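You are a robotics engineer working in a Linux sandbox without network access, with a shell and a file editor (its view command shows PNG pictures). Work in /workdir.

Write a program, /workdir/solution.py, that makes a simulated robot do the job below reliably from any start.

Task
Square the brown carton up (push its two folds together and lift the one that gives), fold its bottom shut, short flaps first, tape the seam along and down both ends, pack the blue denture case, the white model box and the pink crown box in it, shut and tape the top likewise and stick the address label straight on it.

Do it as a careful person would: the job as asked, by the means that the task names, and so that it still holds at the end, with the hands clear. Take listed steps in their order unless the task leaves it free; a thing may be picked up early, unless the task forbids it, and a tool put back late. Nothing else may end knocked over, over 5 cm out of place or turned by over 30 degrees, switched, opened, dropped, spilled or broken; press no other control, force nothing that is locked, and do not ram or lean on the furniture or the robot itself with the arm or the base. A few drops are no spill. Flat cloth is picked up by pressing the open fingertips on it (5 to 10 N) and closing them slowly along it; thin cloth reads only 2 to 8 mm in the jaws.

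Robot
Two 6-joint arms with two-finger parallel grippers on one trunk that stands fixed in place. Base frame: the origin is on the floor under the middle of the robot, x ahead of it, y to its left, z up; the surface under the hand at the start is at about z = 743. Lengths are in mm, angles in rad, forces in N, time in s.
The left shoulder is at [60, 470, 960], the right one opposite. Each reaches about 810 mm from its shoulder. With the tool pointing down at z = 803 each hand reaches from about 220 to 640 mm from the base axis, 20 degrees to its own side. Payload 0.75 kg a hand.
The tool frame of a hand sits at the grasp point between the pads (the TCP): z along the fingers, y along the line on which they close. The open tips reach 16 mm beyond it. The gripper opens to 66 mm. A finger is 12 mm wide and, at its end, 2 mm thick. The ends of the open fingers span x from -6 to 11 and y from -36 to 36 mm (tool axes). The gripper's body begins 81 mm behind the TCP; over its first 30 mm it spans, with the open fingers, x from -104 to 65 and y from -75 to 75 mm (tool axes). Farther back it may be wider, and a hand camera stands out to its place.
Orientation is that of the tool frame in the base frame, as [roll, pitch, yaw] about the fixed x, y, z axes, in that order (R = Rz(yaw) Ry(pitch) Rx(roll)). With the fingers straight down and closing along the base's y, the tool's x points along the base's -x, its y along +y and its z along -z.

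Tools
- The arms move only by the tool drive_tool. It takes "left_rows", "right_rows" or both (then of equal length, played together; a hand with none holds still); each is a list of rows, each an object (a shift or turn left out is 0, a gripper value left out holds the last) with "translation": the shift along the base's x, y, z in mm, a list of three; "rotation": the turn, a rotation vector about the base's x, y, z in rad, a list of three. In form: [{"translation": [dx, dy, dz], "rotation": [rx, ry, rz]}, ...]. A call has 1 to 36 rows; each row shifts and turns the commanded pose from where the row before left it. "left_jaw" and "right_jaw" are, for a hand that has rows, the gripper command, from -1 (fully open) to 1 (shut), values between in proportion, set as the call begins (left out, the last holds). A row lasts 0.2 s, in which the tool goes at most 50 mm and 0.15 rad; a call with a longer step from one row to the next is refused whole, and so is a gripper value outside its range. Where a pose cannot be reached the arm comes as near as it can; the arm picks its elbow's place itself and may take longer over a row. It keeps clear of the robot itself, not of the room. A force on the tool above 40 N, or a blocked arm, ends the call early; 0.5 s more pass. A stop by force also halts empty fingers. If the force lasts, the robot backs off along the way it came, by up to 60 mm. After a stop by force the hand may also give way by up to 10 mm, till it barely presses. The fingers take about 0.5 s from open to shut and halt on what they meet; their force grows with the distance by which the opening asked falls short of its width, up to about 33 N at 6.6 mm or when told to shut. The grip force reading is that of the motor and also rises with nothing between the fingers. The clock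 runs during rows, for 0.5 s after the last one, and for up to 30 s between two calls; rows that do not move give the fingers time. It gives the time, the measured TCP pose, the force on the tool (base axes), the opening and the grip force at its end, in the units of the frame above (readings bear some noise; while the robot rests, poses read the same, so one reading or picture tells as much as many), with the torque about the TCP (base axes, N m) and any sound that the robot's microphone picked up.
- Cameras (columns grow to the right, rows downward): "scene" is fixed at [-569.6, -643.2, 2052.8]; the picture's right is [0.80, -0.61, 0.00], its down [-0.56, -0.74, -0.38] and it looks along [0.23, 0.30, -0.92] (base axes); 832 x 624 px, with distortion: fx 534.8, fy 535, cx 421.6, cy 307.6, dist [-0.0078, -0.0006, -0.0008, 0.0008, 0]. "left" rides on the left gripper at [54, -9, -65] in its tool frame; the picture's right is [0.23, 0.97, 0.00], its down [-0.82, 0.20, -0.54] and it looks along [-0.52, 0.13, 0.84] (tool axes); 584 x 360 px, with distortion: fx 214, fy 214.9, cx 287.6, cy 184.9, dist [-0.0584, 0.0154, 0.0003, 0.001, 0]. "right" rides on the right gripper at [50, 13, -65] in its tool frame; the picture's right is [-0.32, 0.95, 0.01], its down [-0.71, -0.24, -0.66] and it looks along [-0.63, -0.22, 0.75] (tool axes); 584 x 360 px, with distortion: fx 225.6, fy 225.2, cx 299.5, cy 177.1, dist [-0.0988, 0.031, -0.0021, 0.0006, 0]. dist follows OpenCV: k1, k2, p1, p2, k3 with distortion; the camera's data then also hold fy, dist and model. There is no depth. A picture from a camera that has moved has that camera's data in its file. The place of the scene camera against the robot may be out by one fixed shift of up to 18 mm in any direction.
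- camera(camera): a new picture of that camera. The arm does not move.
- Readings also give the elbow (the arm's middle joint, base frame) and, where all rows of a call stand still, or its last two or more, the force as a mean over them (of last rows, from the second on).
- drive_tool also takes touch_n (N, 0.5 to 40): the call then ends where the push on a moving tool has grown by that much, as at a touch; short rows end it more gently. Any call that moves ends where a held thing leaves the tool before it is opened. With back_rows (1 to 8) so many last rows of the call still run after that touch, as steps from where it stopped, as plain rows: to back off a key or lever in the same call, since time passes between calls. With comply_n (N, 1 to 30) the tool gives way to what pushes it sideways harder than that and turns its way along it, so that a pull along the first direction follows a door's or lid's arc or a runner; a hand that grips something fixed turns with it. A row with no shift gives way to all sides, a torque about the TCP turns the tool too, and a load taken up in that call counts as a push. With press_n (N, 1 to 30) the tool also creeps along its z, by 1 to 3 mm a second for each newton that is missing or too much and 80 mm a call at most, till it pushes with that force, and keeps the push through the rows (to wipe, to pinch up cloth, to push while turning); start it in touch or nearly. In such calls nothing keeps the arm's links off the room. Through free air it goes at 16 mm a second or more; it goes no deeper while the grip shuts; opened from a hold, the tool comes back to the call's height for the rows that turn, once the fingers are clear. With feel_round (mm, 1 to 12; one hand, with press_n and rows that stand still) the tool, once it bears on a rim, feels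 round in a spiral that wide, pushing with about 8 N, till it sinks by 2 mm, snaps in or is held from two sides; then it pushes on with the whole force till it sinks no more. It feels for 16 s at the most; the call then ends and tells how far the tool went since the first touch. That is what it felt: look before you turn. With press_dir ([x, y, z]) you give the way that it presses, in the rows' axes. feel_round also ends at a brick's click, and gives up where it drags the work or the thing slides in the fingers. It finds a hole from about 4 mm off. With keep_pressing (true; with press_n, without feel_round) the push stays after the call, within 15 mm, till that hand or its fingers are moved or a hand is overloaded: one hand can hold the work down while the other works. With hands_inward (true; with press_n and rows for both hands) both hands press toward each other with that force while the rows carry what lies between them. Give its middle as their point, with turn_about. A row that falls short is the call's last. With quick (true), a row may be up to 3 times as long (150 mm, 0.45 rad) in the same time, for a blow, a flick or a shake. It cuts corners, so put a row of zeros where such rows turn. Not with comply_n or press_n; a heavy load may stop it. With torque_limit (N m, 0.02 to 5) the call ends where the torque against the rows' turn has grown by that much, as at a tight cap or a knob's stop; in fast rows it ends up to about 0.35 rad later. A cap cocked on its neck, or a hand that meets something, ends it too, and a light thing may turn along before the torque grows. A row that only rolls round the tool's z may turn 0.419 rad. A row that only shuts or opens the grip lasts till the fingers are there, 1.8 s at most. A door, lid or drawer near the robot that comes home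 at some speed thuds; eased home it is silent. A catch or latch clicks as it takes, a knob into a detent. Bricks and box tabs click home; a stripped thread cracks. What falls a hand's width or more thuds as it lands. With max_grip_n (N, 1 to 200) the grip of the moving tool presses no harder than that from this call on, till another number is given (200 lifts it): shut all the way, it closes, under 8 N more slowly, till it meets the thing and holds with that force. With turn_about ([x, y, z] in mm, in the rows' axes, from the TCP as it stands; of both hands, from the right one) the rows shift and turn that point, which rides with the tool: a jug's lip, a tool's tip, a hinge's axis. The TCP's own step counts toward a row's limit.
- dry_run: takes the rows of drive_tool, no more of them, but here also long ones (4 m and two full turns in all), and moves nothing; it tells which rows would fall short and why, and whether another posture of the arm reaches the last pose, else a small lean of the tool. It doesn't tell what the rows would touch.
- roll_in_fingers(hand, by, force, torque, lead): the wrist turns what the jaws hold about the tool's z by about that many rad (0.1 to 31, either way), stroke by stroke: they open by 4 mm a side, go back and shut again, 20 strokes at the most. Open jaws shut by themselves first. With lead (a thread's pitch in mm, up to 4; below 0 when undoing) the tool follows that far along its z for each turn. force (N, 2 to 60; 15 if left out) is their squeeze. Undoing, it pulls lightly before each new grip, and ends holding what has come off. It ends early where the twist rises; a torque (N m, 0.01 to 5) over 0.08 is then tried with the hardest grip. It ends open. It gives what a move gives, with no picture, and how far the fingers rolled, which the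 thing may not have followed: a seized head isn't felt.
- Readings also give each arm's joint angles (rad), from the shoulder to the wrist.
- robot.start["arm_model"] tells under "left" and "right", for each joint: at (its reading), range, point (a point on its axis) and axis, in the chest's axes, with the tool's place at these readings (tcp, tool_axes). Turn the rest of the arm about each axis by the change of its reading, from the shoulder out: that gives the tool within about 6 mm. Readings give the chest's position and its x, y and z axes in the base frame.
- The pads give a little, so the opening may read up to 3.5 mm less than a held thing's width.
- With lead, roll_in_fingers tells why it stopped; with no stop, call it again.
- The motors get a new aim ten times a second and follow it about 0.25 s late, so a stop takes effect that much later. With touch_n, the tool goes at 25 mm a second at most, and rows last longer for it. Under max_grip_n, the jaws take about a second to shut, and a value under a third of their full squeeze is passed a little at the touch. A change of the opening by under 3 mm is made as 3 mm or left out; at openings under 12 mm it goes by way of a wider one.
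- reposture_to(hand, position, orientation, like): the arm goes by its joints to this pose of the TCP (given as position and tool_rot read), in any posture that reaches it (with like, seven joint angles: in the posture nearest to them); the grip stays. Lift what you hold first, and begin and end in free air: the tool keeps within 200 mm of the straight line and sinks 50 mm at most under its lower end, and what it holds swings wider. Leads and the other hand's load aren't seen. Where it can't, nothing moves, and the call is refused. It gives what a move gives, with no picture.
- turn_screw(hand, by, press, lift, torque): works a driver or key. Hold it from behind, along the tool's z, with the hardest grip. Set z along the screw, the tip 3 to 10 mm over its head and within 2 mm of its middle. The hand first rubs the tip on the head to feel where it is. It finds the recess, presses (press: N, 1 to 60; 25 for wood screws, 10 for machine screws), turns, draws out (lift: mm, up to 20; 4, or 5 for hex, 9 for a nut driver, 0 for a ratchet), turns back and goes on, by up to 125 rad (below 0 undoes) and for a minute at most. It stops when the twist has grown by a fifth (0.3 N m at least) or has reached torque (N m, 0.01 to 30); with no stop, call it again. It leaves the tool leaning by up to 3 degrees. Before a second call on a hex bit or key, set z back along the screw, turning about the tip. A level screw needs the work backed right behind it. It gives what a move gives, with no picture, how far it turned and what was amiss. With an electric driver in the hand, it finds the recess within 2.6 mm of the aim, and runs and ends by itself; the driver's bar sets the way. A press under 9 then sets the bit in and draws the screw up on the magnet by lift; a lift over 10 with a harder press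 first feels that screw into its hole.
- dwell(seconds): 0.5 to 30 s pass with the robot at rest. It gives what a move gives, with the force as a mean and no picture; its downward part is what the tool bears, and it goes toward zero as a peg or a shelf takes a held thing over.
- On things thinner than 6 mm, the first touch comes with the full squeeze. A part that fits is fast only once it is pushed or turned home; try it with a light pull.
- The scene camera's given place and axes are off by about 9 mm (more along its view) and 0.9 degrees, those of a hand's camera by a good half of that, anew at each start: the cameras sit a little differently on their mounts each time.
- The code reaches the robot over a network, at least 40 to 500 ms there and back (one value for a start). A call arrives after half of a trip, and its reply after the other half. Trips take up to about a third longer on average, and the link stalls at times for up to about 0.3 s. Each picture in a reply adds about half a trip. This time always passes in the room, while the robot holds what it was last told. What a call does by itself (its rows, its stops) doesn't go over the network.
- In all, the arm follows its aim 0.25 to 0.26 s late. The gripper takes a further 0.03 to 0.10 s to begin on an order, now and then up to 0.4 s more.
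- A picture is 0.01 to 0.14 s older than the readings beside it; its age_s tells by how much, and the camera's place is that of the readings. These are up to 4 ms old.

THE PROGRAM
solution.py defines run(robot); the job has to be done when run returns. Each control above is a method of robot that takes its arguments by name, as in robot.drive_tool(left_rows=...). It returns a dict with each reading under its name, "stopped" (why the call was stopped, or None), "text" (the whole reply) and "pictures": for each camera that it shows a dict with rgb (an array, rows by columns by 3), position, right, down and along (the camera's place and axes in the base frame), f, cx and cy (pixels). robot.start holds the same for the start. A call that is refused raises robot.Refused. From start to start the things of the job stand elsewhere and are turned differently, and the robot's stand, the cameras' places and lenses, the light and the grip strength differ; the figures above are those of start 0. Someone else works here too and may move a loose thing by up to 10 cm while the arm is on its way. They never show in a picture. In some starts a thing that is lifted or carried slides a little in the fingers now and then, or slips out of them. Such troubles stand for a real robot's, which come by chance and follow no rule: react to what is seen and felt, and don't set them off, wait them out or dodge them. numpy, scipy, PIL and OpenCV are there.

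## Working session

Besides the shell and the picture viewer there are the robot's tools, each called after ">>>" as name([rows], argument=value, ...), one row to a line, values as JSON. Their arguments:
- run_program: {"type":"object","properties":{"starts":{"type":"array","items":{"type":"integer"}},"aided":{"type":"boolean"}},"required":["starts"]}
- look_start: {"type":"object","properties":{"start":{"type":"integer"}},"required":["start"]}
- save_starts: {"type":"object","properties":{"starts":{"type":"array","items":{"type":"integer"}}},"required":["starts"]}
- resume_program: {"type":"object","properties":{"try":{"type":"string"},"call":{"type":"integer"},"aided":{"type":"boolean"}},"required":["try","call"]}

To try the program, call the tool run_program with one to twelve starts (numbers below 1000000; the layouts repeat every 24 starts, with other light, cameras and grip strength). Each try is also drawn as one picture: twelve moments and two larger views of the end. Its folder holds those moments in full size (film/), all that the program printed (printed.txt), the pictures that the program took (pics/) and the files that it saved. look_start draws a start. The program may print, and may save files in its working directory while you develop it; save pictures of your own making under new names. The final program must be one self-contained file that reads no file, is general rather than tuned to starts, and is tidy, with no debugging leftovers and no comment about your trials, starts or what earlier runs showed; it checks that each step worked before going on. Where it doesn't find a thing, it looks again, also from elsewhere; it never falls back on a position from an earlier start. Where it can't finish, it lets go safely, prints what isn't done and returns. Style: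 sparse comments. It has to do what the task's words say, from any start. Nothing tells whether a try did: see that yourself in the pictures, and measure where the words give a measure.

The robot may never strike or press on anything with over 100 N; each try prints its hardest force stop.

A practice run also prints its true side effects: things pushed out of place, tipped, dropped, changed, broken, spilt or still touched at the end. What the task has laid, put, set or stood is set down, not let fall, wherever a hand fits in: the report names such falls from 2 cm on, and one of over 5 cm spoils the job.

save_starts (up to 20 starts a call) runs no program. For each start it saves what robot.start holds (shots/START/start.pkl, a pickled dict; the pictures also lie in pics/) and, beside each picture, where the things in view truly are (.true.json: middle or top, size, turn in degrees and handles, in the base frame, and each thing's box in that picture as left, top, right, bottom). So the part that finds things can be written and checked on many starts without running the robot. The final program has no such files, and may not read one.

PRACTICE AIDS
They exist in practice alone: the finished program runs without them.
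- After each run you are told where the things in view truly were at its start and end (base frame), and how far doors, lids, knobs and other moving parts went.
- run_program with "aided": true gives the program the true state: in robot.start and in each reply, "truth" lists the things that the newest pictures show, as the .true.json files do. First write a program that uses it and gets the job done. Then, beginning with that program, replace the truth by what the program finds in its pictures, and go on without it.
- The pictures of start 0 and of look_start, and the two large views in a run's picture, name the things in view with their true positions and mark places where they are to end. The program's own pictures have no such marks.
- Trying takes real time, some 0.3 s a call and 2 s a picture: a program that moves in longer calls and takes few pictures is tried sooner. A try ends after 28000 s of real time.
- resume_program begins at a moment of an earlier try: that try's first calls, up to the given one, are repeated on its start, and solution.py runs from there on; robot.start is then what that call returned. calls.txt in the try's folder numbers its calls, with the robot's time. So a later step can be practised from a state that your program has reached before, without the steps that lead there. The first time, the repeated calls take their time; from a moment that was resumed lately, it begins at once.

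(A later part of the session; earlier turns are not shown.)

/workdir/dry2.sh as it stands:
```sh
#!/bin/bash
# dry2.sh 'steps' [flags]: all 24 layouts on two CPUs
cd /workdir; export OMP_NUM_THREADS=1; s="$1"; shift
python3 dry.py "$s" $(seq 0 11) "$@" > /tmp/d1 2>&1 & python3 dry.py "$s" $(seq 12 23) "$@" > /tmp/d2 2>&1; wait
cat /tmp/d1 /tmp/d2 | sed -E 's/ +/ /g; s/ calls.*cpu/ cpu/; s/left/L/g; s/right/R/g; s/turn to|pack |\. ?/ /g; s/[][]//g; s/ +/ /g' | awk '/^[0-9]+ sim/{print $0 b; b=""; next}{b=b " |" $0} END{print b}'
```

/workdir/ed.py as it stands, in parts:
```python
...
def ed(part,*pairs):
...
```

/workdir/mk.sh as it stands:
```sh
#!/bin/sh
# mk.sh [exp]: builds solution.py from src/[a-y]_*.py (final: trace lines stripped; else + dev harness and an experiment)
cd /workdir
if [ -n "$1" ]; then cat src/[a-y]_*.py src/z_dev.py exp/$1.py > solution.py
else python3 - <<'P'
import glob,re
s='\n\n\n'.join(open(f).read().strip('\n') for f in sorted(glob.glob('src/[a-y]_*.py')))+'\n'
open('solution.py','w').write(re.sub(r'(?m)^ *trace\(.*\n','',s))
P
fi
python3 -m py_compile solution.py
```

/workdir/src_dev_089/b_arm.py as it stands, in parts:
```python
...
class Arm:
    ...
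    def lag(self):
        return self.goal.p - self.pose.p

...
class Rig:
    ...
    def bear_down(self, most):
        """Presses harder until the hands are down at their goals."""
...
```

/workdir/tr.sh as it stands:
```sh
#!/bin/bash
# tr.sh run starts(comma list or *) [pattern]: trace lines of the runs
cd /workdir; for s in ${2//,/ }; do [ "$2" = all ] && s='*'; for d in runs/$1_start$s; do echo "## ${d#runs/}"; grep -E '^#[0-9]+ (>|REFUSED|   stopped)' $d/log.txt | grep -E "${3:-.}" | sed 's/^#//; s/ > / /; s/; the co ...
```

```bash
cd /workdir && export OMP_NUM_THREADS=1 && python3 - <<'EOF'
from ed import ed
ed('b', "def bear_down(self, most):", "def bear_down(self, most, *arms):",
"high = [arm for arm in self.arms if arm.lag[2] < -1", "high = [arm for arm in arms or self.arms if arm.lag[2] < -1")
EOF
grep -n -A45 'def play' src/b_arm.py | head -90; python3 dry.py 'clear_space square' 3 | tail -5; ./go.sh "survey clear_space square"
```

```text
203:    def play(self, tracks, pushes=None, gaps=None, hold=0, **options):
204-        """Runs the arms along lists of postures. Tells whether they got through."""
205-        pushes, gaps = pushes or {}, gaps or {}
206-        arms = [a for a in self.arms if a in tracks or a in gaps or a in pushes]
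207-        rows = max([len(t) for t in tracks.values()] + [1]) + hold
208-        for arm, gap in gaps.items():
209-            arm.gap = gap
210-            options[arm.name + '_jaw'] = float(np.clip(1 - 2 * gap / OPEN, -1, 1))
211-        before = {a: a.push for a in arms}
212-        for first in range(0, rows, 36):
213-            for arm in arms:
214-                track = tracks.get(arm) or [arm.goal_q]
215-                change = pushes.get(arm, before[arm]) - before[arm]
216-                options[arm.name + '_rows'] = [
217-                    arm.row(track[min(i, len(track) - 1)], before[arm] + change * min(1, (i + 1) / min(3, rows)))
218-                    for i in range(first, min(first + 36, rows))]
219-            if not self.note(self.robot.drive_tool(**options), arms):
220-                return False
221-        return True
222-
223-    def note(self, reply, moved):
224-        short = [arm for arm in moved if f'{arm.name} hand out of reach' in reply['text']]
225-        self.stopped = reply['stopped'] or ('out of reach' if short else None)
226-        self.heard += ''.join(line for line in reply['text'].splitlines() if line.startswith('heard'))
227-        for arm in self.arms:
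228-            arm.read(reply)
229-        for arm in self.arms if reply['stopped'] else short:
230-            arm.restart()
231-        for arm in self.arms:
232-            if arm.width < arm.least_width:
233-                arm.unload()
234-                raise Failed(f'a thing has slipped out of the {arm.name} hand')
235-        return not self.stopped
236-
237-    def move(self, ways, step=35, spin=0.11, tries=3, **options):
238-        """Takes each arm along straight lines through its poses, in step with the other."""
239-        ways = {a: [a.goal] + (w if isinstance(w, list) else [w]) for a, w in ways.items()}
240-        tracks = {a: [] for a in ways}
241-        for leg in range(1, max(map(len, ways.values()), default=0)):
242-            ends = {a: w[leg - 1:leg + 1] for a, w in ways.items() if leg < len(w)}
243-            rows = max(a.steps_to(b, step, spin) for a, b in ends.values())
244-            for (arm, (a, b)), i in itertools.product(ends.items(), range(rows)):
245-                last = (tracks[arm] or [arm.goal_q])[-1]
246-                q = arm.ik(a.toward(b, (i + 1) / rows), last)
247-                if arm.room(q) < min(-0.04, arm.room(last)):
248-                    raise Failed(f'the {arm.name} arm does not reach {b.p.round()}')
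3 sim 81s calls 37 pics 6 cpu 1.9
```

>>> run_program(starts=[113,115,28,46,20,69,36,47], aided=true)

```text
start 113: the program ran to its end; ended at 317 s after 171 calls; force stops 0; side effects: none; picture: runs/094_start113/film.png
truly, at the start (base frame, mm): brown carton middle [456.0, -133.0, 736.0], turned -96.0 degrees; blue denture case middle [456.0, 142.0, 754.0], turned 13.0 degrees; brown carton inside top [417.0, -129.0, 807.0], turned -96.0 degrees; white model box middle [323.0, 106.0, 757.0], turned 2.0 degrees; pink crown box middle [459.0, 41.0, 746.0], turned -126.0 degrees; address label middle [571.0, 59.0, 809.0], turned -74.0 degrees; brown carton back top flap middle [522.0, -281.0, 744.0], turned to 0.0 degrees (shut 90.0, open 0.0); brown carton back wall middle [441.0, -272.0, 744.0], turned to 178.0 degrees (shut 90.0, open 0.0); red tape gun middle [481.0, -434.0, 763.0], turned -36.0 degrees; brown carton back bottom flap middle [360.0, -263.0, 744.0], turned to 0.0 degrees (shut 90.0, open 0.0); brown carton right bottom flap middle [361.0, -294.0, 738.0], turned to -0.0 degrees (shut 90.0, open 0.0); brown carton front top flap middle [537.0, -141.0, 736.0], turned to 0.0 degrees (shut 90.0, open 0.0); brown carton left top flap middle [536.0, -111.0, 742.0], turned to 0.0 degrees (shut 90.0, open 0.0); brown carton left wall middle [459.0, -103.0, 742.0], turned to 2.0 degrees (shut 90.0, open 0.0); brown carton front bottom flap middle [375.0, -124.0, 736.0], turned to 0.0 degrees (shut 90.0, open 0.0); brown carton left bottom flap middle [382.0, -95.0, 742.0], turned to 0.0 degrees (shut 90.0, open 0.0)
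truly, at the end (base frame, mm): brown carton middle [415.0, -201.0, 735.0], turned -75.0 degrees; blue denture case middle [456.0, 142.0, 754.0], turned 13.0 degrees; brown carton inside top [377.0, -211.0, 807.0], turned -75.0 degrees; white model box middle [323.0, 106.0, 757.0], turned 2.0 degrees; pink crown box middle [457.0, 48.0, 746.0], turned -131.0 degrees; address label middle [571.0, 59.0, 809.0], turned -74.0 degrees; brown carton back bottom flap middle [343.0, -245.0, 877.0], turned to 0.6 degrees (shut 90.0, open 0.0); brown carton left bottom flap middle [318.0, -134.0, 807.0], turned to -0.0 degrees (shut 90.0, open 0.0); brown carton left wall middle [392.0, -114.0, 807.0], turned to 80.2 degrees (shut 90.0, open 0.0); brown carton back wall middle [421.0, -224.0, 877.0], turned to 99.8 degrees (shut 90.0, open 0.0); brown carton left top flap middle [467.0, -95.0, 807.0], turned to 0.0 degrees (shut 90.0, open 0.0); brown carton right bottom flap middle [369.0, -332.0, 806.0], turned to -1.3 degrees (shut 90.0, open 0.0); brown carton back top flap middle [500.0, -204.0, 877.0], turned to 0.0 degrees (shut 90.0, open 0.0); brown carton right wall middle [444.0, -311.0, 806.0], turned to 80.2 degrees (shut 90.0, open 0.0); brown carton front bottom flap middle [337.0, -222.0, 735.0], turned to 0.0 degrees (shut 90.0, open 0.0); brown carton right top flap middle [519.0, -292.0, 806.0], turned to -0.0 degrees (shut 90.0, open 0.0)
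truly, parts that move: brown carton back top flap turns from 90 (shut) to 0 (open) degrees: 0 at the start, 0 to 0 on the way, 0 at the end; brown carton back wall turns from 90 (shut) to 0 (open) degrees: 178 at the start, 45 to 178 on the way, 99.8 at the end; brown carton back bottom flap turns from 90 (shut) to 0 (open) degrees: 0 at the start, 0 to 0.7 on the way, 0.6 at the end; brown carton right bottom flap turns from 90 (shut) to 0 (open) degrees: -0 at the start, -1.3 to -0 on the way, -1.3 at the end; brown carton front top flap turns from 90 (shut) to 0 (open) degrees: 0 at the start, 0 to 0 on the way, 0 at the end; brown carton left top flap turns from 90 (shut) to 0 (open) degrees: 0 at the start, 0 to 0 on the way, 0 at the end; brown carton left wall turns from 90 (shut) to 0 (open) degrees: 2 at the start, 2 to 135 on the way, 80.2 at the end; brown carton front bottom flap turns from 90 (shut) to 0 (open) degrees: 0 at the start, 0 to 0.1 on the way, 0 at the end

start 115: the program ran to its end; ended at 314 s after 171 calls; force stops 0; side effects: none; picture: runs/094_start115/film.png
truly, at the start (base frame, mm): brown carton middle [418.0, -67.0, 744.0], turned -51.0 degrees; blue denture case middle [302.0, 126.0, 762.0], turned 101.0 degrees; brown carton inside top [387.0, -92.0, 816.0], turned -51.0 degrees; white model box middle [392.0, 160.0, 766.0], turned -10.0 degrees; pink crown box middle [489.0, 236.0, 755.0], turned 5.0 degrees; address label middle [649.0, 194.0, 818.0], turned -55.0 degrees; brown carton left bottom flap middle [339.0, -92.0, 750.0], turned to 0.0 degrees (shut 90.0, open 0.0); brown carton front bottom flap middle [355.0, -118.0, 744.0], turned to 0.0 degrees (shut 90.0, open 0.0); brown carton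 left wall middle [399.0, -43.0, 750.0], turned to 2.0 degrees (shut 90.0, open 0.0); brown carton left top flap middle [459.0, 5.0, 750.0], turned to 0.0 degrees (shut 90.0, open 0.0); brown carton back bottom flap middle [443.0, -227.0, 753.0], turned to 0.0 degrees (shut 90.0, open 0.0); brown carton front top flap middle [481.0, -16.0, 744.0], turned to 0.0 degrees (shut 90.0, open 0.0); new pink lower denture middle [396.0, 347.0, 752.0], turned -132.0 degrees; brown carton back wall middle [506.0, -176.0, 753.0], turned to 178.0 degrees (shut 90.0, open 0.0); brass thumb nut middle [455.0, 489.0, 861.0], turned -72.0 degrees; brown carton back top flap middle [569.0, -124.0, 753.0], turned to 0.0 degrees (shut 90.0, open 0.0)
truly, at the end (base frame, mm): brown carton middle [412.0, -166.0, 744.0], turned -75.0 degrees; blue denture case middle [302.0, 126.0, 762.0], turned 101.0 degrees; pink crown box middle [489.0, 236.0, 755.0], turned 5.0 degrees; address label middle [649.0, 194.0, 818.0], turned -55.0 degrees; brown carton back bottom flap middle [340.0, -209.0, 886.0], turned to 0.0 degrees (shut 90.0, open 0.0); brown carton back wall middle [418.0, -188.0, 886.0], turned to 99.5 degrees (shut 90.0, open 0.0); brown carton left bottom flap middle [314.0, -98.0, 815.0], turned to 0.0 degrees (shut 90.0, open 0.0); brown carton left wall middle [389.0, -78.0, 815.0], turned to 80.5 degrees (shut 90.0, open 0.0); brown carton right bottom flap middle [366.0, -295.0, 815.0], turned to -0.0 degrees (shut 90.0, open 0.0); brown carton left top flap middle [464.0, -59.0, 815.0], turned to 0.0 degrees (shut 90.0, open 0.0); brown carton back top flap middle [497.0, -167.0, 886.0], turned to 0.0 degrees (shut 90.0, open 0.0); brown carton right wall middle [441.0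, -275.0, 815.0], turned to 80.5 degrees (shut 90.0, open 0.0); brown carton right top flap middle [516.0, -255.0, 815.0], turned to -0.0 degrees (shut 90.0, open 0.0); brown carton front bottom flap middle [334.0, -187.0, 744.0], turned to 0.0 degrees (shut 90.0, open 0.0); blue felt cone middle [429.0, -498.0, 758.0], turned 63.0 degrees; red tape gun middle [553.0, -378.0, 771.0], turned -11.0 degrees
truly, parts that move: brown carton left bottom flap turns from 90 (shut) to 0 (open) degrees: 0 at the start, 0 to 0 on the way, 0 at the end; brown carton front bottom flap turns from 90 (shut) to 0 (open) degrees: 0 at the start, 0 to 0 on the way, 0 at the end; brown carton left wall turns from 90 (shut) to 0 (open) degrees: 2 at the start, 2 to 135 on the way, 80.5 at the end; brown carton left top flap turns from 90 (shut) to 0 (open) degrees: 0 at the start, 0 to 0 on the way, 0 at the end; brown carton back bottom flap turns from 90 (shut) to 0 (open) degrees: 0 at the start, 0 to 0 on the way, 0 at the end; brown carton front top flap turns from 90 (shut) to 0 (open) degrees: 0 at the start, 0 to 0.1 on the way, 0.1 at the end; brown carton back wall turns from 90 (shut) to 0 (open) degrees: 178 at the start, 45 to 178 on the way, 99.5 at the end; brown carton back top flap turns from 90 (shut) to 0 (open) degrees: 0 at the start, 0 to 0 on the way, 0 at the end

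start 28: the program ran to its end; ended at 346 s after 170 calls; force stops 0; side effects: none; picture: runs/094_start28/film.png
truly, at the start (base frame, mm): brown carton middle [492.0, -49.0, 743.0], turned -86.0 degrees; blue denture case middle [521.0, 254.0, 760.0], turned -46.0 degrees; brown carton inside top [452.0, -52.0, 815.0], turned -86.0 degrees; white model box middle [466.0, 149.0, 764.0], turned 103.0 degrees; pink crown box middle [558.0, 80.0, 754.0], turned -131.0 degrees; address label middle [661.0, 187.0, 817.0], turned -86.0 degrees; brown carton left bottom flap middle [412.0, -25.0, 750.0], turned to 0.0 degrees (shut 90.0, open 0.0); brown carton front bottom flap middle [410.0, -55.0, 743.0], turned to 0.0 degrees (shut 90.0, open 0.0); brown carton back bottom flap middle [420.0, -194.0, 752.0], turned to 0.0 degrees (shut 90.0, open 0.0); brown carton left wall middle [490.0, -19.0, 750.0], turned to 2.0 degrees (shut 90.0, open 0.0); brown carton right bottom flap middle [426.0, -224.0, 746.0], turned to -0.0 degrees (shut 90.0, open 0.0); new pink lower denture middle [516.0, 360.0, 752.0], turned -41.0 degrees; brown carton back wall middle [501.0, -189.0, 752.0], turned to 178.0 degrees (shut 90.0, open 0.0); brown carton right wall middle [503.0, -219.0, 746.0], turned to 2.0 degrees (shut 90.0, open 0.0); blue upper cast middle [526.0, 508.0, 841.0], turned -40.0 degrees; brown carton left top flap middle [567.0, -14.0, 750.0], turned to 0.0 degrees (shut 90.0, open 0.0)
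truly, at the end (base frame, mm): brown carton middle [414.0, -156.0, 743.0], turned -85.0 degrees; blue denture case middle [521.0, 254.0, 760.0], turned -46.0 degrees; white model box middle [466.0, 149.0, 764.0], turned 103.0 degrees; pink crown box middle [557.0, 81.0, 754.0], turned -134.0 degrees; address label middle [661.0, 187.0, 817.0], turned -86.0 degrees; brown carton back bottom flap middle [335.0, -184.0, 885.0], turned to 0.0 degrees (shut 90.0, open 0.0); brown carton back wall middle [416.0, -177.0, 885.0], turned to 98.9 degrees (shut 90.0, open 0.0); brown carton left bottom flap middle [329.0, -72.0, 815.0], turned to 0.0 degrees (shut 90.0, open 0.0); brown carton left wall middle [406.0, -65.0, 815.0], turned to 81.1 degrees (shut 90.0, open 0.0); brown carton right bottom flap middle [346.0, -275.0, 814.0], turned to -0.0 degrees (shut 90.0, open 0.0); brown carton back top flap middle [497.0, -171.0, 885.0], turned to 0.0 degrees (shut 90.0, open 0.0); brown carton left top flap middle [483.0, -59.0, 815.0], turned to 0.0 degrees (shut 90.0, open 0.0); brown carton right wall middle [423.0, -268.0, 814.0], turned to 81.1 degrees (shut 90.0, open 0.0); brown carton right top flap middle [501.0, -262.0, 814.0], turned to -0.0 degrees (shut 90.0, open 0.0); brown carton front bottom flap middle [333.0, -163.0, 744.0], turned to 0.3 degrees (shut 90.0, open 0.0); blue felt cone middle [417.0, -496.0, 758.0], turned 94.0 degrees
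truly, parts that move: brown carton left bottom flap turns from 90 (shut) to 0 (open) degrees: 0 at the start, 0 to 0 on the way, 0 at the end; brown carton front bottom flap turns from 90 (shut) to 0 (open) degrees: 0 at the start, 0 to 0.3 on the way, 0.3 at the end; brown carton back bottom flap turns from 90 (shut) to 0 (open) degrees: 0 at the start, 0 to 0 on the way, 0 at the end; brown carton left wall turns from 90 (shut) to 0 (open) degrees: 2 at the start, 2 to 135 on the way, 81.1 at the end; brown carton right bottom flap turns from 90 (shut) to 0 (open) degrees: -0 at the start, -0 to -0 on the way, -0 at the end; brown carton back wall turns from 90 (shut) to 0 (open) degrees: 178 at the start, 45 to 178 on the way, 98.9 at the end; brown carton right wall turns from 90 (shut) to 0 (open) degrees: 2 at the start, 2 to 135 on the way, 81.1 at the end; brown carton left top flap turns from 90 (shut) to 0 (open) degrees: 0 at the start, 0 to 0 on the way, 0 at the end

start 46: the program ran to its end; ended at 342 s after 182 calls; force stops 0; side effects: none; picture: runs/094_start46/film.png
truly, at the start (base frame, mm): brown carton middle [425.0, 26.0, 732.0], turned -72.0 degrees; blue denture case middle [333.0, 254.0, 749.0], turned -98.0 degrees; brown carton inside top [387.0, 14.0, 804.0], turned -72.0 degrees; white model box middle [421.0, 238.0, 752.0], turned 172.0 degrees; pink crown box middle [562.0, 271.0, 742.0], turned 80.0 degrees; address label middle [691.0, 229.0, 805.0], turned -100.0 degrees; brown carton left bottom flap middle [342.0, 31.0, 738.0], turned to 0.0 degrees (shut 90.0, open 0.0); brown carton front bottom flap middle [347.0, 1.0, 732.0], turned to 0.0 degrees (shut 90.0, open 0.0); brown carton back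 bottom flap middle [391.0, -132.0, 741.0], turned to 0.0 degrees (shut 90.0, open 0.0); brown carton left wall middle [415.0, 55.0, 738.0], turned to 2.0 degrees (shut 90.0, open 0.0); brown carton back wall middle [468.0, -107.0, 741.0], turned to 178.0 degrees (shut 90.0, open 0.0); brown carton left top flap middle [489.0, 79.0, 738.0], turned to 0.0 degrees (shut 90.0, open 0.0); brown carton front top flap middle [502.0, 51.0, 732.0], turned to 0.0 degrees (shut 90.0, open 0.0); brass thumb nut middle [565.0, 537.0, 856.0], turned -107.0 degrees; new pink lower denture middle [504.0, 436.0, 741.0], turned -91.0 degrees; brown carton back top flap middle [545.0, -82.0, 741.0], turned to 0.0 degrees (shut 90.0, open 0.0)
truly, at the end (base frame, mm): brown carton middle [385.0, -54.0, 732.0], turned -92.0 degrees; blue denture case middle [333.0, 254.0, 749.0], turned -98.0 degrees; brown carton inside top [345.0, -53.0, 804.0], turned -92.0 degrees; white model box middle [421.0, 238.0, 752.0], turned 172.0 degrees; pink crown box middle [562.0, 271.0, 742.0], turned 80.0 degrees; address label middle [691.0, 229.0, 805.0], turned -100.0 degrees; brown carton back bottom flap middle [303.0, -74.0, 874.0], turned to 0.0 degrees (shut 90.0, open 0.0); brown carton back wall middle [384.0, -77.0, 874.0], turned to 99.5 degrees (shut 90.0, open 0.0); brown carton left bottom flap middle [311.0, 39.0, 803.0], turned to 0.0 degrees (shut 90.0, open 0.0); brown carton back top flap middle [465.0, -80.0, 874.0], turned to 0.0 degrees (shut 90.0, open 0.0); brown carton left wall middle [388.0, 36.0, 803.0], turned to 80.5 degrees (shut 90.0, open 0.0); brown carton right bottom flap middle [304.0, -165.0, 802.0], turned to -0.0 degrees (shut 90.0, open 0.0); brown carton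 right wall middle [381.0, -168.0, 803.0], turned to 80.5 degrees (shut 90.0, open 0.0); brown carton left top flap middle [466.0, 33.0, 803.0], turned to 0.0 degrees (shut 90.0, open 0.0); brown carton right top flap middle [458.0, -170.0, 802.0], turned to -0.0 degrees (shut 90.0, open 0.0); brown carton front bottom flap middle [304.0, -51.0, 732.0], turned to 0.0 degrees (shut 90.0, open 0.0)
truly, parts that move: brown carton left bottom flap turns from 90 (shut) to 0 (open) degrees: 0 at the start, 0 to 0 on the way, 0 at the end; brown carton front bottom flap turns from 90 (shut) to 0 (open) degrees: 0 at the start, 0 to 0 on the way, 0 at the end; brown carton back bottom flap turns from 90 (shut) to 0 (open) degrees: 0 at the start, 0 to 0 on the way, 0 at the end; brown carton left wall turns from 90 (shut) to 0 (open) degrees: 2 at the start, 2 to 135 on the way, 80.5 at the end; brown carton back wall turns from 90 (shut) to 0 (open) degrees: 178 at the start, 45 to 178 on the way, 99.5 at the end; brown carton left top flap turns from 90 (shut) to 0 (open) degrees: 0 at the start, 0 to 0 on the way, 0 at the end; brown carton front top flap turns from 90 (shut) to 0 (open) degrees: 0 at the start, 0 to 0 on the way, 0 at the end; brown carton back top flap turns from 90 (shut) to 0 (open) degrees: 0 at the start, 0 to 0 on the way, 0 at the end

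start 20: the program ran to its end; ended at 295 s after 170 calls; force stops 0; side effects: none; picture: runs/094_start20/film.png
truly, at the start (base frame, mm): brown carton middle [423.0, -114.0, 745.0], turned -76.0 degrees; blue denture case middle [400.0, 194.0, 763.0], turned -76.0 degrees; brown carton inside top [385.0, -123.0, 817.0], turned -76.0 degrees; white model box middle [302.0, 18.0, 768.0], turned -11.0 degrees; pink crown box middle [417.0, 38.0, 757.0], turned 2.0 degrees; address label middle [548.0, 149.0, 818.0], turned -76.0 degrees; brown carton left bottom flap middle [341.0, -103.0, 751.0], turned to 0.0 degrees (shut 90.0, open 0.0); brown carton front bottom flap middle [344.0, -133.0, 745.0], turned to 0.0 degrees (shut 90.0, open 0.0); brown carton left wall middle [416.0, -84.0, 751.0], turned to 2.0 degrees (shut 90.0, open 0.0); brown carton back bottom flap middle [378.0, -269.0, 754.0], turned to 0.0 degrees (shut 90.0, open 0.0); brown carton back wall middle [457.0, -249.0, 754.0], turned to 178.0 degrees (shut 90.0, open 0.0); brown carton left top flap middle [491.0, -66.0, 751.0], turned to 0.0 degrees (shut 90.0, open 0.0); brown carton right bottom flap middle [389.0, -297.0, 747.0], turned to -0.0 degrees (shut 90.0, open 0.0); brown carton front top flap middle [502.0, -94.0, 745.0], turned to 0.0 degrees (shut 90.0, open 0.0); new pink lower denture middle [356.0, 308.0, 753.0], turned -86.0 degrees; brown carton right wall middle [464.0, -279.0, 747.0], turned to 2.0 degrees (shut 90.0, open 0.0)
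truly, at the end (base frame, mm): brown carton middle [379.0, -251.0, 745.0], turned -87.0 degrees; blue denture case middle [400.0, 194.0, 763.0], turned -76.0 degrees; brown carton inside top [340.0, -253.0, 817.0], turned -87.0 degrees; white model box middle [302.0, 18.0, 768.0], turned -11.0 degrees; pink crown box middle [417.0, 38.0, 757.0], turned 2.0 degrees; address label middle [548.0, 149.0, 818.0], turned -76.0 degrees; brown carton back bottom flap middle [299.0, -277.0, 887.0], turned to 0.0 degrees (shut 90.0, open 0.0); brown carton back wall middle [380.0, -273.0, 887.0], turned to 99.2 degrees (shut 90.0, open 0.0); brown carton left bottom flap middle [298.0, -164.0, 816.0], turned to 0.0 degrees (shut 90.0, open 0.0); brown carton left wall middle [375.0, -160.0, 816.0], turned to 80.9 degrees (shut 90.0, open 0.0); brown carton right bottom flap middle [307.0, -367.0, 816.0], turned to -0.0 degrees (shut 90.0, open 0.0); brown carton back top flap middle [461.0, -269.0, 887.0], turned to -0.0 degrees (shut 90.0, open 0.0); brown carton left top flap middle [452.0, -156.0, 816.0], turned to 0.0 degrees (shut 90.0, open 0.0); brown carton right wall middle [384.0, -364.0, 816.0], turned to 80.9 degrees (shut 90.0, open 0.0); brown carton right top flap middle [462.0, -360.0, 816.0], turned to -0.0 degrees (shut 90.0, open 0.0); brown carton front bottom flap middle [298.0, -255.0, 745.0], turned to 0.1 degrees (shut 90.0, open 0.0)
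truly, parts that move: brown carton left bottom flap turns from 90 (shut) to 0 (open) degrees: 0 at the start, 0 to 0 on the way, 0 at the end; brown carton front bottom flap turns from 90 (shut) to 0 (open) degrees: 0 at the start, 0 to 0.1 on the way, 0.1 at the end; brown carton left wall turns from 90 (shut) to 0 (open) degrees: 2 at the start, 2 to 135 on the way, 80.9 at the end; brown carton back bottom flap turns from 90 (shut) to 0 (open) degrees: 0 at the start, 0 to 0 on the way, 0 at the end; brown carton back wall turns from 90 (shut) to 0 (open) degrees: 178 at the start, 45 to 178 on the way, 99.2 at the end; brown carton left top flap turns from 90 (shut) to 0 (open) degrees: 0 at the start, 0 to 0 on the way, 0 at the end; brown carton right bottom flap turns from 90 (shut) to 0 (open) degrees: -0 at the start, -0 to -0 on the way, -0 at the end; brown carton front top flap turns from 90 (shut) to 0 (open) degrees: 0 at the start, 0 to 0.1 on the way, 0.1 at the end

start 69: the program ran to its end; ended at 335 s after 171 calls; force stops 0; side effects: none; picture: runs/094_start69/film.png
truly, at the start (base frame, mm): brown carton middle [381.0, 22.0, 742.0], turned -83.0 degrees; blue denture case middle [352.0, 198.0, 758.0], turned -76.0 degrees; brown carton inside top [341.0, 17.0, 813.0], turned -83.0 degrees; white model box middle [481.0, 266.0, 762.0], turned -61.0 degrees; pink crown box middle [438.0, 197.0, 752.0], turned -176.0 degrees; address label middle [633.0, 148.0, 815.0], turned -113.0 degrees; brown carton back wall middle [397.0, -117.0, 751.0], turned to 178.0 degrees (shut 90.0, open 0.0); brown carton back bottom flap middle [317.0, -126.0, 751.0], turned to 0.0 degrees (shut 90.0, open 0.0); brown carton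 front bottom flap middle [300.0, 12.0, 742.0], turned to 0.0 degrees (shut 90.0, open 0.0); brown carton left wall middle [377.0, 52.0, 748.0], turned to 2.0 degrees (shut 90.0, open 0.0); brown carton left bottom flap middle [300.0, 43.0, 748.0], turned to 0.0 degrees (shut 90.0, open 0.0); brown carton right bottom flap middle [324.0, -156.0, 744.0], turned to -0.0 degrees (shut 90.0, open 0.0); brown carton back top flap middle [478.0, -107.0, 751.0], turned to 0.0 degrees (shut 90.0, open 0.0); brown carton front top flap middle [461.0, 32.0, 742.0], turned to 0.0 degrees (shut 90.0, open 0.0); brown carton left top flap middle [454.0, 61.0, 748.0], turned to 0.0 degrees (shut 90.0, open 0.0); brass thumb nut middle [532.0, 488.0, 854.0], turned -147.0 degrees
truly, at the end (base frame, mm): brown carton middle [397.0, -90.0, 742.0], turned -84.0 degrees; blue denture case middle [352.0, 198.0, 758.0], turned -76.0 degrees; white model box middle [481.0, 266.0, 762.0], turned -61.0 degrees; pink crown box middle [438.0, 197.0, 752.0], turned -176.0 degrees; address label middle [633.0, 148.0, 815.0], turned -113.0 degrees; brown carton back bottom flap middle [318.0, -120.0, 884.0], turned to 0.0 degrees (shut 90.0, open 0.0); brown carton back wall middle [399.0, -112.0, 884.0], turned to 99.2 degrees (shut 90.0, open 0.0); brown carton back top flap middle [480.0, -104.0, 884.0], turned to 0.0 degrees (shut 90.0, open 0.0); brown carton right bottom flap middle [331.0, -210.0, 812.0], turned to -0.0 degrees (shut 90.0, open 0.0); brown carton left bottom flap middle [311.0, -7.0, 813.0], turned to 0.0 degrees (shut 90.0, open 0.0); brown carton left wall middle [388.0, 0.0, 813.0], turned to 80.8 degrees (shut 90.0, open 0.0); brown carton right wall middle [408.0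, -202.0, 813.0], turned to 80.8 degrees (shut 90.0, open 0.0); brown carton left top flap middle [465.0, 8.0, 813.0], turned to 0.0 degrees (shut 90.0, open 0.0); brown carton right top flap middle [485.0, -195.0, 812.0], turned to -0.0 degrees (shut 90.0, open 0.0); brown carton front bottom flap middle [316.0, -98.0, 742.0], turned to 0.0 degrees (shut 90.0, open 0.0); red tape gun middle [467.0, -302.0, 769.0], turned -2.0 degrees
truly, parts that move: brown carton back wall turns from 90 (shut) to 0 (open) degrees: 178 at the start, 45 to 178 on the way, 99.2 at the end; brown carton back bottom flap turns from 90 (shut) to 0 (open) degrees: 0 at the start, 0 to 0 on the way, 0 at the end; brown carton front bottom flap turns from 90 (shut) to 0 (open) degrees: 0 at the start, 0 to 0 on the way, 0 at the end; brown carton left wall turns from 90 (shut) to 0 (open) degrees: 2 at the start, 2 to 135 on the way, 80.8 at the end; brown carton left bottom flap turns from 90 (shut) to 0 (open) degrees: 0 at the start, 0 to 0 on the way, 0 at the end; brown carton right bottom flap turns from 90 (shut) to 0 (open) degrees: -0 at the start, -0 to -0 on the way, -0 at the end; brown carton back top flap turns from 90 (shut) to 0 (open) degrees: 0 at the start, 0 to 0 on the way, 0 at the end; brown carton front top flap turns from 90 (shut) to 0 (open) degrees: 0 at the start, 0 to 0 on the way, 0 at the end

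start 36: the program ran to its end; ended at 332 s after 176 calls; force stops 0; side effects: none; picture: runs/094_start36/film.png
truly, at the start (base frame, mm): brown carton middle [368.0, -175.0, 743.0], turned -96.0 degrees; blue denture case middle [336.0, 65.0, 761.0], turned 77.0 degrees; brown carton inside top [329.0, -171.0, 815.0], turned -96.0 degrees; white model box middle [419.0, 30.0, 764.0], turned -26.0 degrees; pink crown box middle [536.0, -181.0, 754.0], turned -62.0 degrees; address label middle [528.0, -30.0, 817.0], turned -87.0 degrees; brown carton back wall middle [353.0, -314.0, 752.0], turned to 178.0 degrees (shut 90.0, open 0.0); brown carton back top flap middle [434.0, -323.0, 752.0], turned to 0.0 degrees (shut 90.0, open 0.0); brown carton back bottom flap middle [272.0, -305.0, 752.0], turned to 0.0 degrees (shut 90.0, open 0.0); brown carton front top flap middle [449.0, -184.0, 743.0], turned to 0.0 degrees (shut 90.0, open 0.0); brown carton left wall middle [371.0, -145.0, 749.0], turned to 2.0 degrees (shut 90.0, open 0.0); brown carton front bottom flap middle [287.0, -166.0, 743.0], turned to 0.0 degrees (shut 90.0, open 0.0); brown carton left top flap middle [448.0, -154.0, 749.0], turned to 0.0 degrees (shut 90.0, open 0.0); brown carton left bottom flap middle [294.0, -137.0, 749.0], turned to 0.0 degrees (shut 90.0, open 0.0); red tape gun middle [436.0, -565.0, 770.0], turned -19.0 degrees; blue felt cone middle [239.0, -567.0, 758.0], turned 79.0 degrees
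truly, at the end (base frame, mm): brown carton middle [349.0, -240.0, 743.0], turned -82.0 degrees; blue denture case middle [336.0, 65.0, 761.0], turned 77.0 degrees; white model box middle [419.0, 30.0, 764.0], turned -26.0 degrees; pink crown box middle [536.0, -181.0, 754.0], turned -62.0 degrees; address label middle [528.0, -30.0, 817.0], turned -87.0 degrees; brown carton back bottom flap middle [272.0, -275.0, 885.0], turned to 0.0 degrees (shut 90.0, open 0.0); brown carton left bottom flap middle [261.0, -161.0, 814.0], turned to 0.0 degrees (shut 90.0, open 0.0); brown carton left wall middle [337.0, -151.0, 814.0], turned to 79.7 degrees (shut 90.0, open 0.0); brown carton back wall middle [352.0, -264.0, 885.0], turned to 100.3 degrees (shut 90.0, open 0.0); brown carton left top flap middle [414.0, -141.0, 814.0], turned to 0.0 degrees (shut 90.0, open 0.0); brown carton back top flap middle [433.0, -254.0, 885.0], turned to 0.0 degrees (shut 90.0, open 0.0); brown carton right bottom flap middle [287.0, -363.0, 813.0], turned to -0.0 degrees (shut 90.0, open 0.0); brown carton right wall middle [364.0, -353.0, 814.0], turned to 79.7 degrees (shut 90.0, open 0.0); brown carton front bottom flap middle [268.0, -250.0, 743.0], turned to 0.0 degrees (shut 90.0, open 0.0); brown carton right top flap middle [441.0, -343.0, 813.0], turned to -0.0 degrees (shut 90.0, open 0.0); label feeder middle [554.0, -28.0, 779.0], turned -87.0 degrees
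truly, parts that move: brown carton back wall turns from 90 (shut) to 0 (open) degrees: 178 at the start, 45 to 178 on the way, 100.3 at the end; brown carton back top flap turns from 90 (shut) to 0 (open) degrees: 0 at the start, 0 to 0 on the way, 0 at the end; brown carton back bottom flap turns from 90 (shut) to 0 (open) degrees: 0 at the start, 0 to 0 on the way, 0 at the end; brown carton front top flap turns from 90 (shut) to 0 (open) degrees: 0 at the start, 0 to 0.1 on the way, 0.1 at the end; brown carton left wall turns from 90 (shut) to 0 (open) degrees: 2 at the start, 2 to 135 on the way, 79.7 at the end; brown carton front bottom flap turns from 90 (shut) to 0 (open) degrees: 0 at the start, 0 to 0 on the way, 0 at the end; brown carton left top flap turns from 90 (shut) to 0 (open) degrees: 0 at the start, 0 to 0 on the way, 0 at the end; brown carton left bottom flap turns from 90 (shut) to 0 (open) degrees: 0 at the start, 0 to 0 on the way, 0 at the end

start 47: the program ran to its end; ended at 324 s after 170 calls; force stops 0; side effects: none; picture: runs/094_start47/film.png
truly, at the start (base frame, mm): brown carton middle [443.0, -69.0, 736.0], turned -93.0 degrees; blue denture case middle [424.0, 167.0, 755.0], turned 91.0 degrees; brown carton inside top [403.0, -67.0, 808.0], turned -93.0 degrees; white model box middle [335.0, 161.0, 757.0], turned -89.0 degrees; pink crown box middle [551.0, 152.0, 747.0], turned -74.0 degrees; address label middle [633.0, 154.0, 810.0], turned -87.0 degrees; new pink lower denture middle [464.0, 368.0, 744.0], turned -130.0 degrees; brown carton left bottom flap middle [367.0, -34.0, 743.0], turned to 0.0 degrees (shut 90.0, open 0.0); brown carton front bottom flap middle [362.0, -64.0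, 736.0], turned to 0.0 degrees (shut 90.0, open 0.0); brown carton left wall middle [445.0, -39.0, 743.0], turned to 2.0 degrees (shut 90.0, open 0.0); brown carton back bottom flap middle [354.0, -204.0, 745.0], turned to 0.0 degrees (shut 90.0, open 0.0); brass thumb nut middle [536.0, 462.0, 849.0], turned -86.0 degrees; label feeder middle [659.0, 155.0, 772.0], turned -87.0 degrees; brown carton left top flap middle [522.0, -43.0, 743.0], turned to 0.0 degrees (shut 90.0, open 0.0); brown carton back wall middle [435.0, -209.0, 745.0], turned to 178.0 degrees (shut 90.0, open 0.0); blue upper cast middle [479.0, 507.0, 827.0], turned -86.0 degrees
truly, at the end (base frame, mm): brown carton middle [407.0, -145.0, 736.0], turned -87.0 degrees; blue denture case middle [424.0, 167.0, 755.0], turned 91.0 degrees; white model box middle [335.0, 161.0, 757.0], turned -89.0 degrees; pink crown box middle [551.0, 152.0, 747.0], turned -74.0 degrees; address label middle [633.0, 154.0, 810.0], turned -87.0 degrees; brown carton back bottom flap middle [327.0, -171.0, 878.0], turned to 0.0 degrees (shut 90.0, open 0.0); brown carton back wall middle [408.0, -167.0, 878.0], turned to 99.3 degrees (shut 90.0, open 0.0); brown carton left bottom flap middle [325.0, -58.0, 808.0], turned to 0.0 degrees (shut 90.0, open 0.0); brown carton left wall middle [403.0, -54.0, 808.0], turned to 80.7 degrees (shut 90.0, open 0.0); brown carton right bottom flap middle [335.0, -261.0, 807.0], turned to -0.0 degrees (shut 90.0, open 0.0); brown carton back top flap middle [489.0, -163.0, 878.0], turned to 0.0 degrees (shut 90.0, open 0.0); brown carton left top flap middle [480.0, -51.0, 808.0], turned to 0.0 degrees (shut 90.0, open 0.0); brown carton right wall middle [412.0, -258.0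, 807.0], turned to 80.7 degrees (shut 90.0, open 0.0); brown carton right top flap middle [489.0, -254.0, 807.0], turned to -0.0 degrees (shut 90.0, open 0.0); brown carton front bottom flap middle [326.0, -149.0, 736.0], turned to 0.0 degrees (shut 90.0, open 0.0); blue felt cone middle [405.0, -466.0, 750.0], turned 149.0 degrees
truly, parts that move: brown carton left bottom flap turns from 90 (shut) to 0 (open) degrees: 0 at the start, 0 to 0 on the way, 0 at the end; brown carton front bottom flap turns from 90 (shut) to 0 (open) degrees: 0 at the start, 0 to 0 on the way, 0 at the end; brown carton left wall turns from 90 (shut) to 0 (open) degrees: 2 at the start, 2 to 135 on the way, 80.7 at the end; brown carton back bottom flap turns from 90 (shut) to 0 (open) degrees: 0 at the start, 0 to 0 on the way, 0 at the end; brown carton left top flap turns from 90 (shut) to 0 (open) degrees: 0 at the start, 0 to 0 on the way, 0 at the end; brown carton back wall turns from 90 (shut) to 0 (open) degrees: 178 at the start, 45 to 178 on the way, 99.3 at the end; brown carton front top flap turns from 90 (shut) to 0 (open) degrees: 0 at the start, 0 to 0.1 on the way, 0.1 at the end; brown carton back top flap turns from 90 (shut) to 0 (open) degrees: 0 at the start, 0 to 0 on the way, 0 at the end
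```

```bash
cd /workdir && export OMP_NUM_THREADS=1; ./tr.sh 094 all 'fold height|unfold|trouble|FAILED|again' | cut -c1-200 | paste -sd' '; (./dry2.sh "$(cut -d' ' -f2- ALL) finish" 2>&1 | tail -26 | cut -c1-150); ./mk.sh; cp solution.py final_095.py; rm -rf src_dev_094; cp -r src src_dev_094
```

```text
## 094_start113 151 fold height 1.0 -0.3 ## 094_start115 151 fold height 0.9 -1.4 ## 094_start20 150 fold height -0.1 -0.5 ## 094_start28 150 fold height -0.8 -0.0 ## 094_start36 150 fold height 2.0 -0.0 153 fold height -2.0 -0.1 156 fold height 0.8 0.2 ## 094_start46 162 fold height -0.9 -0.7 ## 094_start47 150 fold height 1.3 -0.1 ## 094_start69 151 fold height 0.1 -0.2
0 sim 1145s cpu 12 1 | 380 -160 -87 3 |slant 17 fr 17 | 360 -180 -82 16 | 380 -200 -82 9 | slide 380 -120 -83 0 26 |slant 20 fr 24 | label 35 90 22
1 sim 1112s cpu 8 9 | 340 -120 -83 8 |slant 17 fr 17 | slide 360 -120 -76 18 20 | 360 -160 -88 12 | 380 -200 -82 10 | slide 380 -120 -83 2 23 |slant 2
2 sim 1197s cpu 10 6 | 400 -120 -83 9 |slant 24 fr 24 | 380 -100 -76 12 | 380 -200 -82 10 | slide 400 -120 -83 -101 25 |slant 24 fr 24 | label 35 90 3
3 sim 1220s cpu 18 8 | 380 -120 -83 10 |slant 24 fr 24 | 380 -120 -94 2 | 360 -140 -94 7 | slide 380 -120 -83 -6 19 |slant 24 fr 24 | label 35 90 31
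4 sim 1139s cpu 11 2 | 420 -140 -83 10 |slant 20 fr 24 | 420 -140 -82 8 | 420 -160 -82 10 |slant 20 fr 24 | label 35 90 31
5 sim 1212s cpu 13 3 | 440 -140 -83 4 |slant 22 fr 22 | 440 -120 -82 9 | 420 -240 -82 0 | slide 460 -120 -83 -203 19 |slant 22 fr 22 | label 35 -90 10
6 sim 1187s cpu 14 7 | 380 -140 -83 14 |slant 13 fr 15 | 380 -140 -82 9 | 400 -240 -82 10 | slide 380 -160 -87 -127 20 |slant 17 fr 17 | label 28 -90 
7 sim 1120s cpu 25 1 | 360 -140 -87 6 |slant 17 fr 17 | 400 -160 -76 7 | 380 -160 -82 6 |slant 17 fr 17 | label 35 90 31
8 sim 1084s cpu 20 2 | 380 -120 -83 12 |slant 20 fr 24 | 400 -80 -70 1 | CL R room 3 at 16  | 400 0 -94 5 | slide 380 -120 -87 -369 16 |slant 24 fr 24
9 sim 1216s cpu 9 7 | 400 -140 -83 14 |slant 20 fr 24 | 380 -120 -88 13 | 360 -180 -94 10 |slant 20 fr 24 | label 35 90 29
10 sim 1096s cpu 8 4 | 400 -120 -83 9 |slant 20 fr 24 | 400 -100 -82 10 | 400 0 -82 10 | slide 420 -80 -79 -114 11 |slant 20 fr 22 | label 35 90 28
11 sim 1132s cpu 14 4 | 300 -140 -87 11 |slant 20 fr 23 | slide 320 -160 -76 -4 33 | 340 -200 -88 7 | 400 -240 -82 10 | slide 380 -160 -87 -125 22 |sl
12 sim 1193s cpu 23 0 | 380 -160 -83 12 |slant 17 fr 17 | 360 -220 -82 6 | 380 -220 -70 8 | slide 360 -160 -91 -267 9 |slant 24 fr 24 | label 42 -90 4
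13 sim 1170s cpu 10 1 | 380 -120 -83 9 |slant 20 fr 24 | 380 -120 -82 8 | 320 -140 -82 9 | slide 380 -120 -83 -4 23 |slant 20 fr 24 | label 35 90 40
14 sim 1194s cpu 15 1 | 400 -120 -83 8 |slant 24 fr 24 | 360 -140 -82 9 | 360 -140 -82 10 | slide 380 -100 -87 -6 20 |slant 24 fr 24 | label 35 90 40
15 sim 1092s cpu 7 8 | 380 -100 -79 10 |slant 20 fr 24 | 360 -60 -88 10 | 400 20 -82 10 | slide 380 -100 -83 -122 24 |slant 24 fr 24 | label 35 90 40
16 sim 1126s cpu 11 7 | 380 -120 -83 9 |slant 24 fr 24 | 380 -180 -88 1 | 380 -220 -82 9 | slide 380 -100 -87 -117 21 |slant 24 fr 24 | label 35 90 37
17 sim 1206s cpu 13 0 | 380 -140 -83 14 |slant 15 fr 15 | 380 -140 -88 9 | 340 -200 -94 8 |slant 20 fr 23 | label 35 90 14
18 sim 1210s cpu 13 5 | 380 -120 -83 9 |slant 24 fr 24 | 360 -140 -82 9 | 340 -140 -82 10 | slide 380 -120 -83 -4 23 |slant 24 fr 24 | label 35 90 40
19 sim 1188s cpu 10 3 | 400 -140 -83 14 |slant 20 fr 24 | 380 -120 -76 12 | 400 -220 -82 10 | slide 400 -120 -83 -118 25 |slant 20 fr 24 | label 35 90
20 sim 1135s cpu 10 8 | 380 -160 -83 13 |slant 17 fr 17 | 380 -180 -82 9 | 380 -200 -82 10 | slide 380 -120 -83 2 22 |slant 20 fr 24 | label 35 90 39
21 sim 1083s cpu 10 2 | 400 -120 -79 12 |slant 20 fr 24 | 380 -40 -94 8 | 380 0 -94 9 | slide 400 -100 -83 -373 19 |slant 20 fr 22 | label 35 90 12
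22 sim 1175s cpu 25 6 | 380 -100 -79 8 |slant 24 fr 24 | 360 -40 -94 4 | 340 -80 -94 -1 | CL R room 32 at 0 ('tape ', -1, '14/17') | slide 380 -100 -8
23 sim 1196s cpu 10 0 | 400 -140 -83 14 |slant 20 fr 24 | 400 -120 -82 9 | 400 -220 -82 10 | slide 400 -120 -87 -120 26 |slant 20 fr 24 | label 35 90 
```

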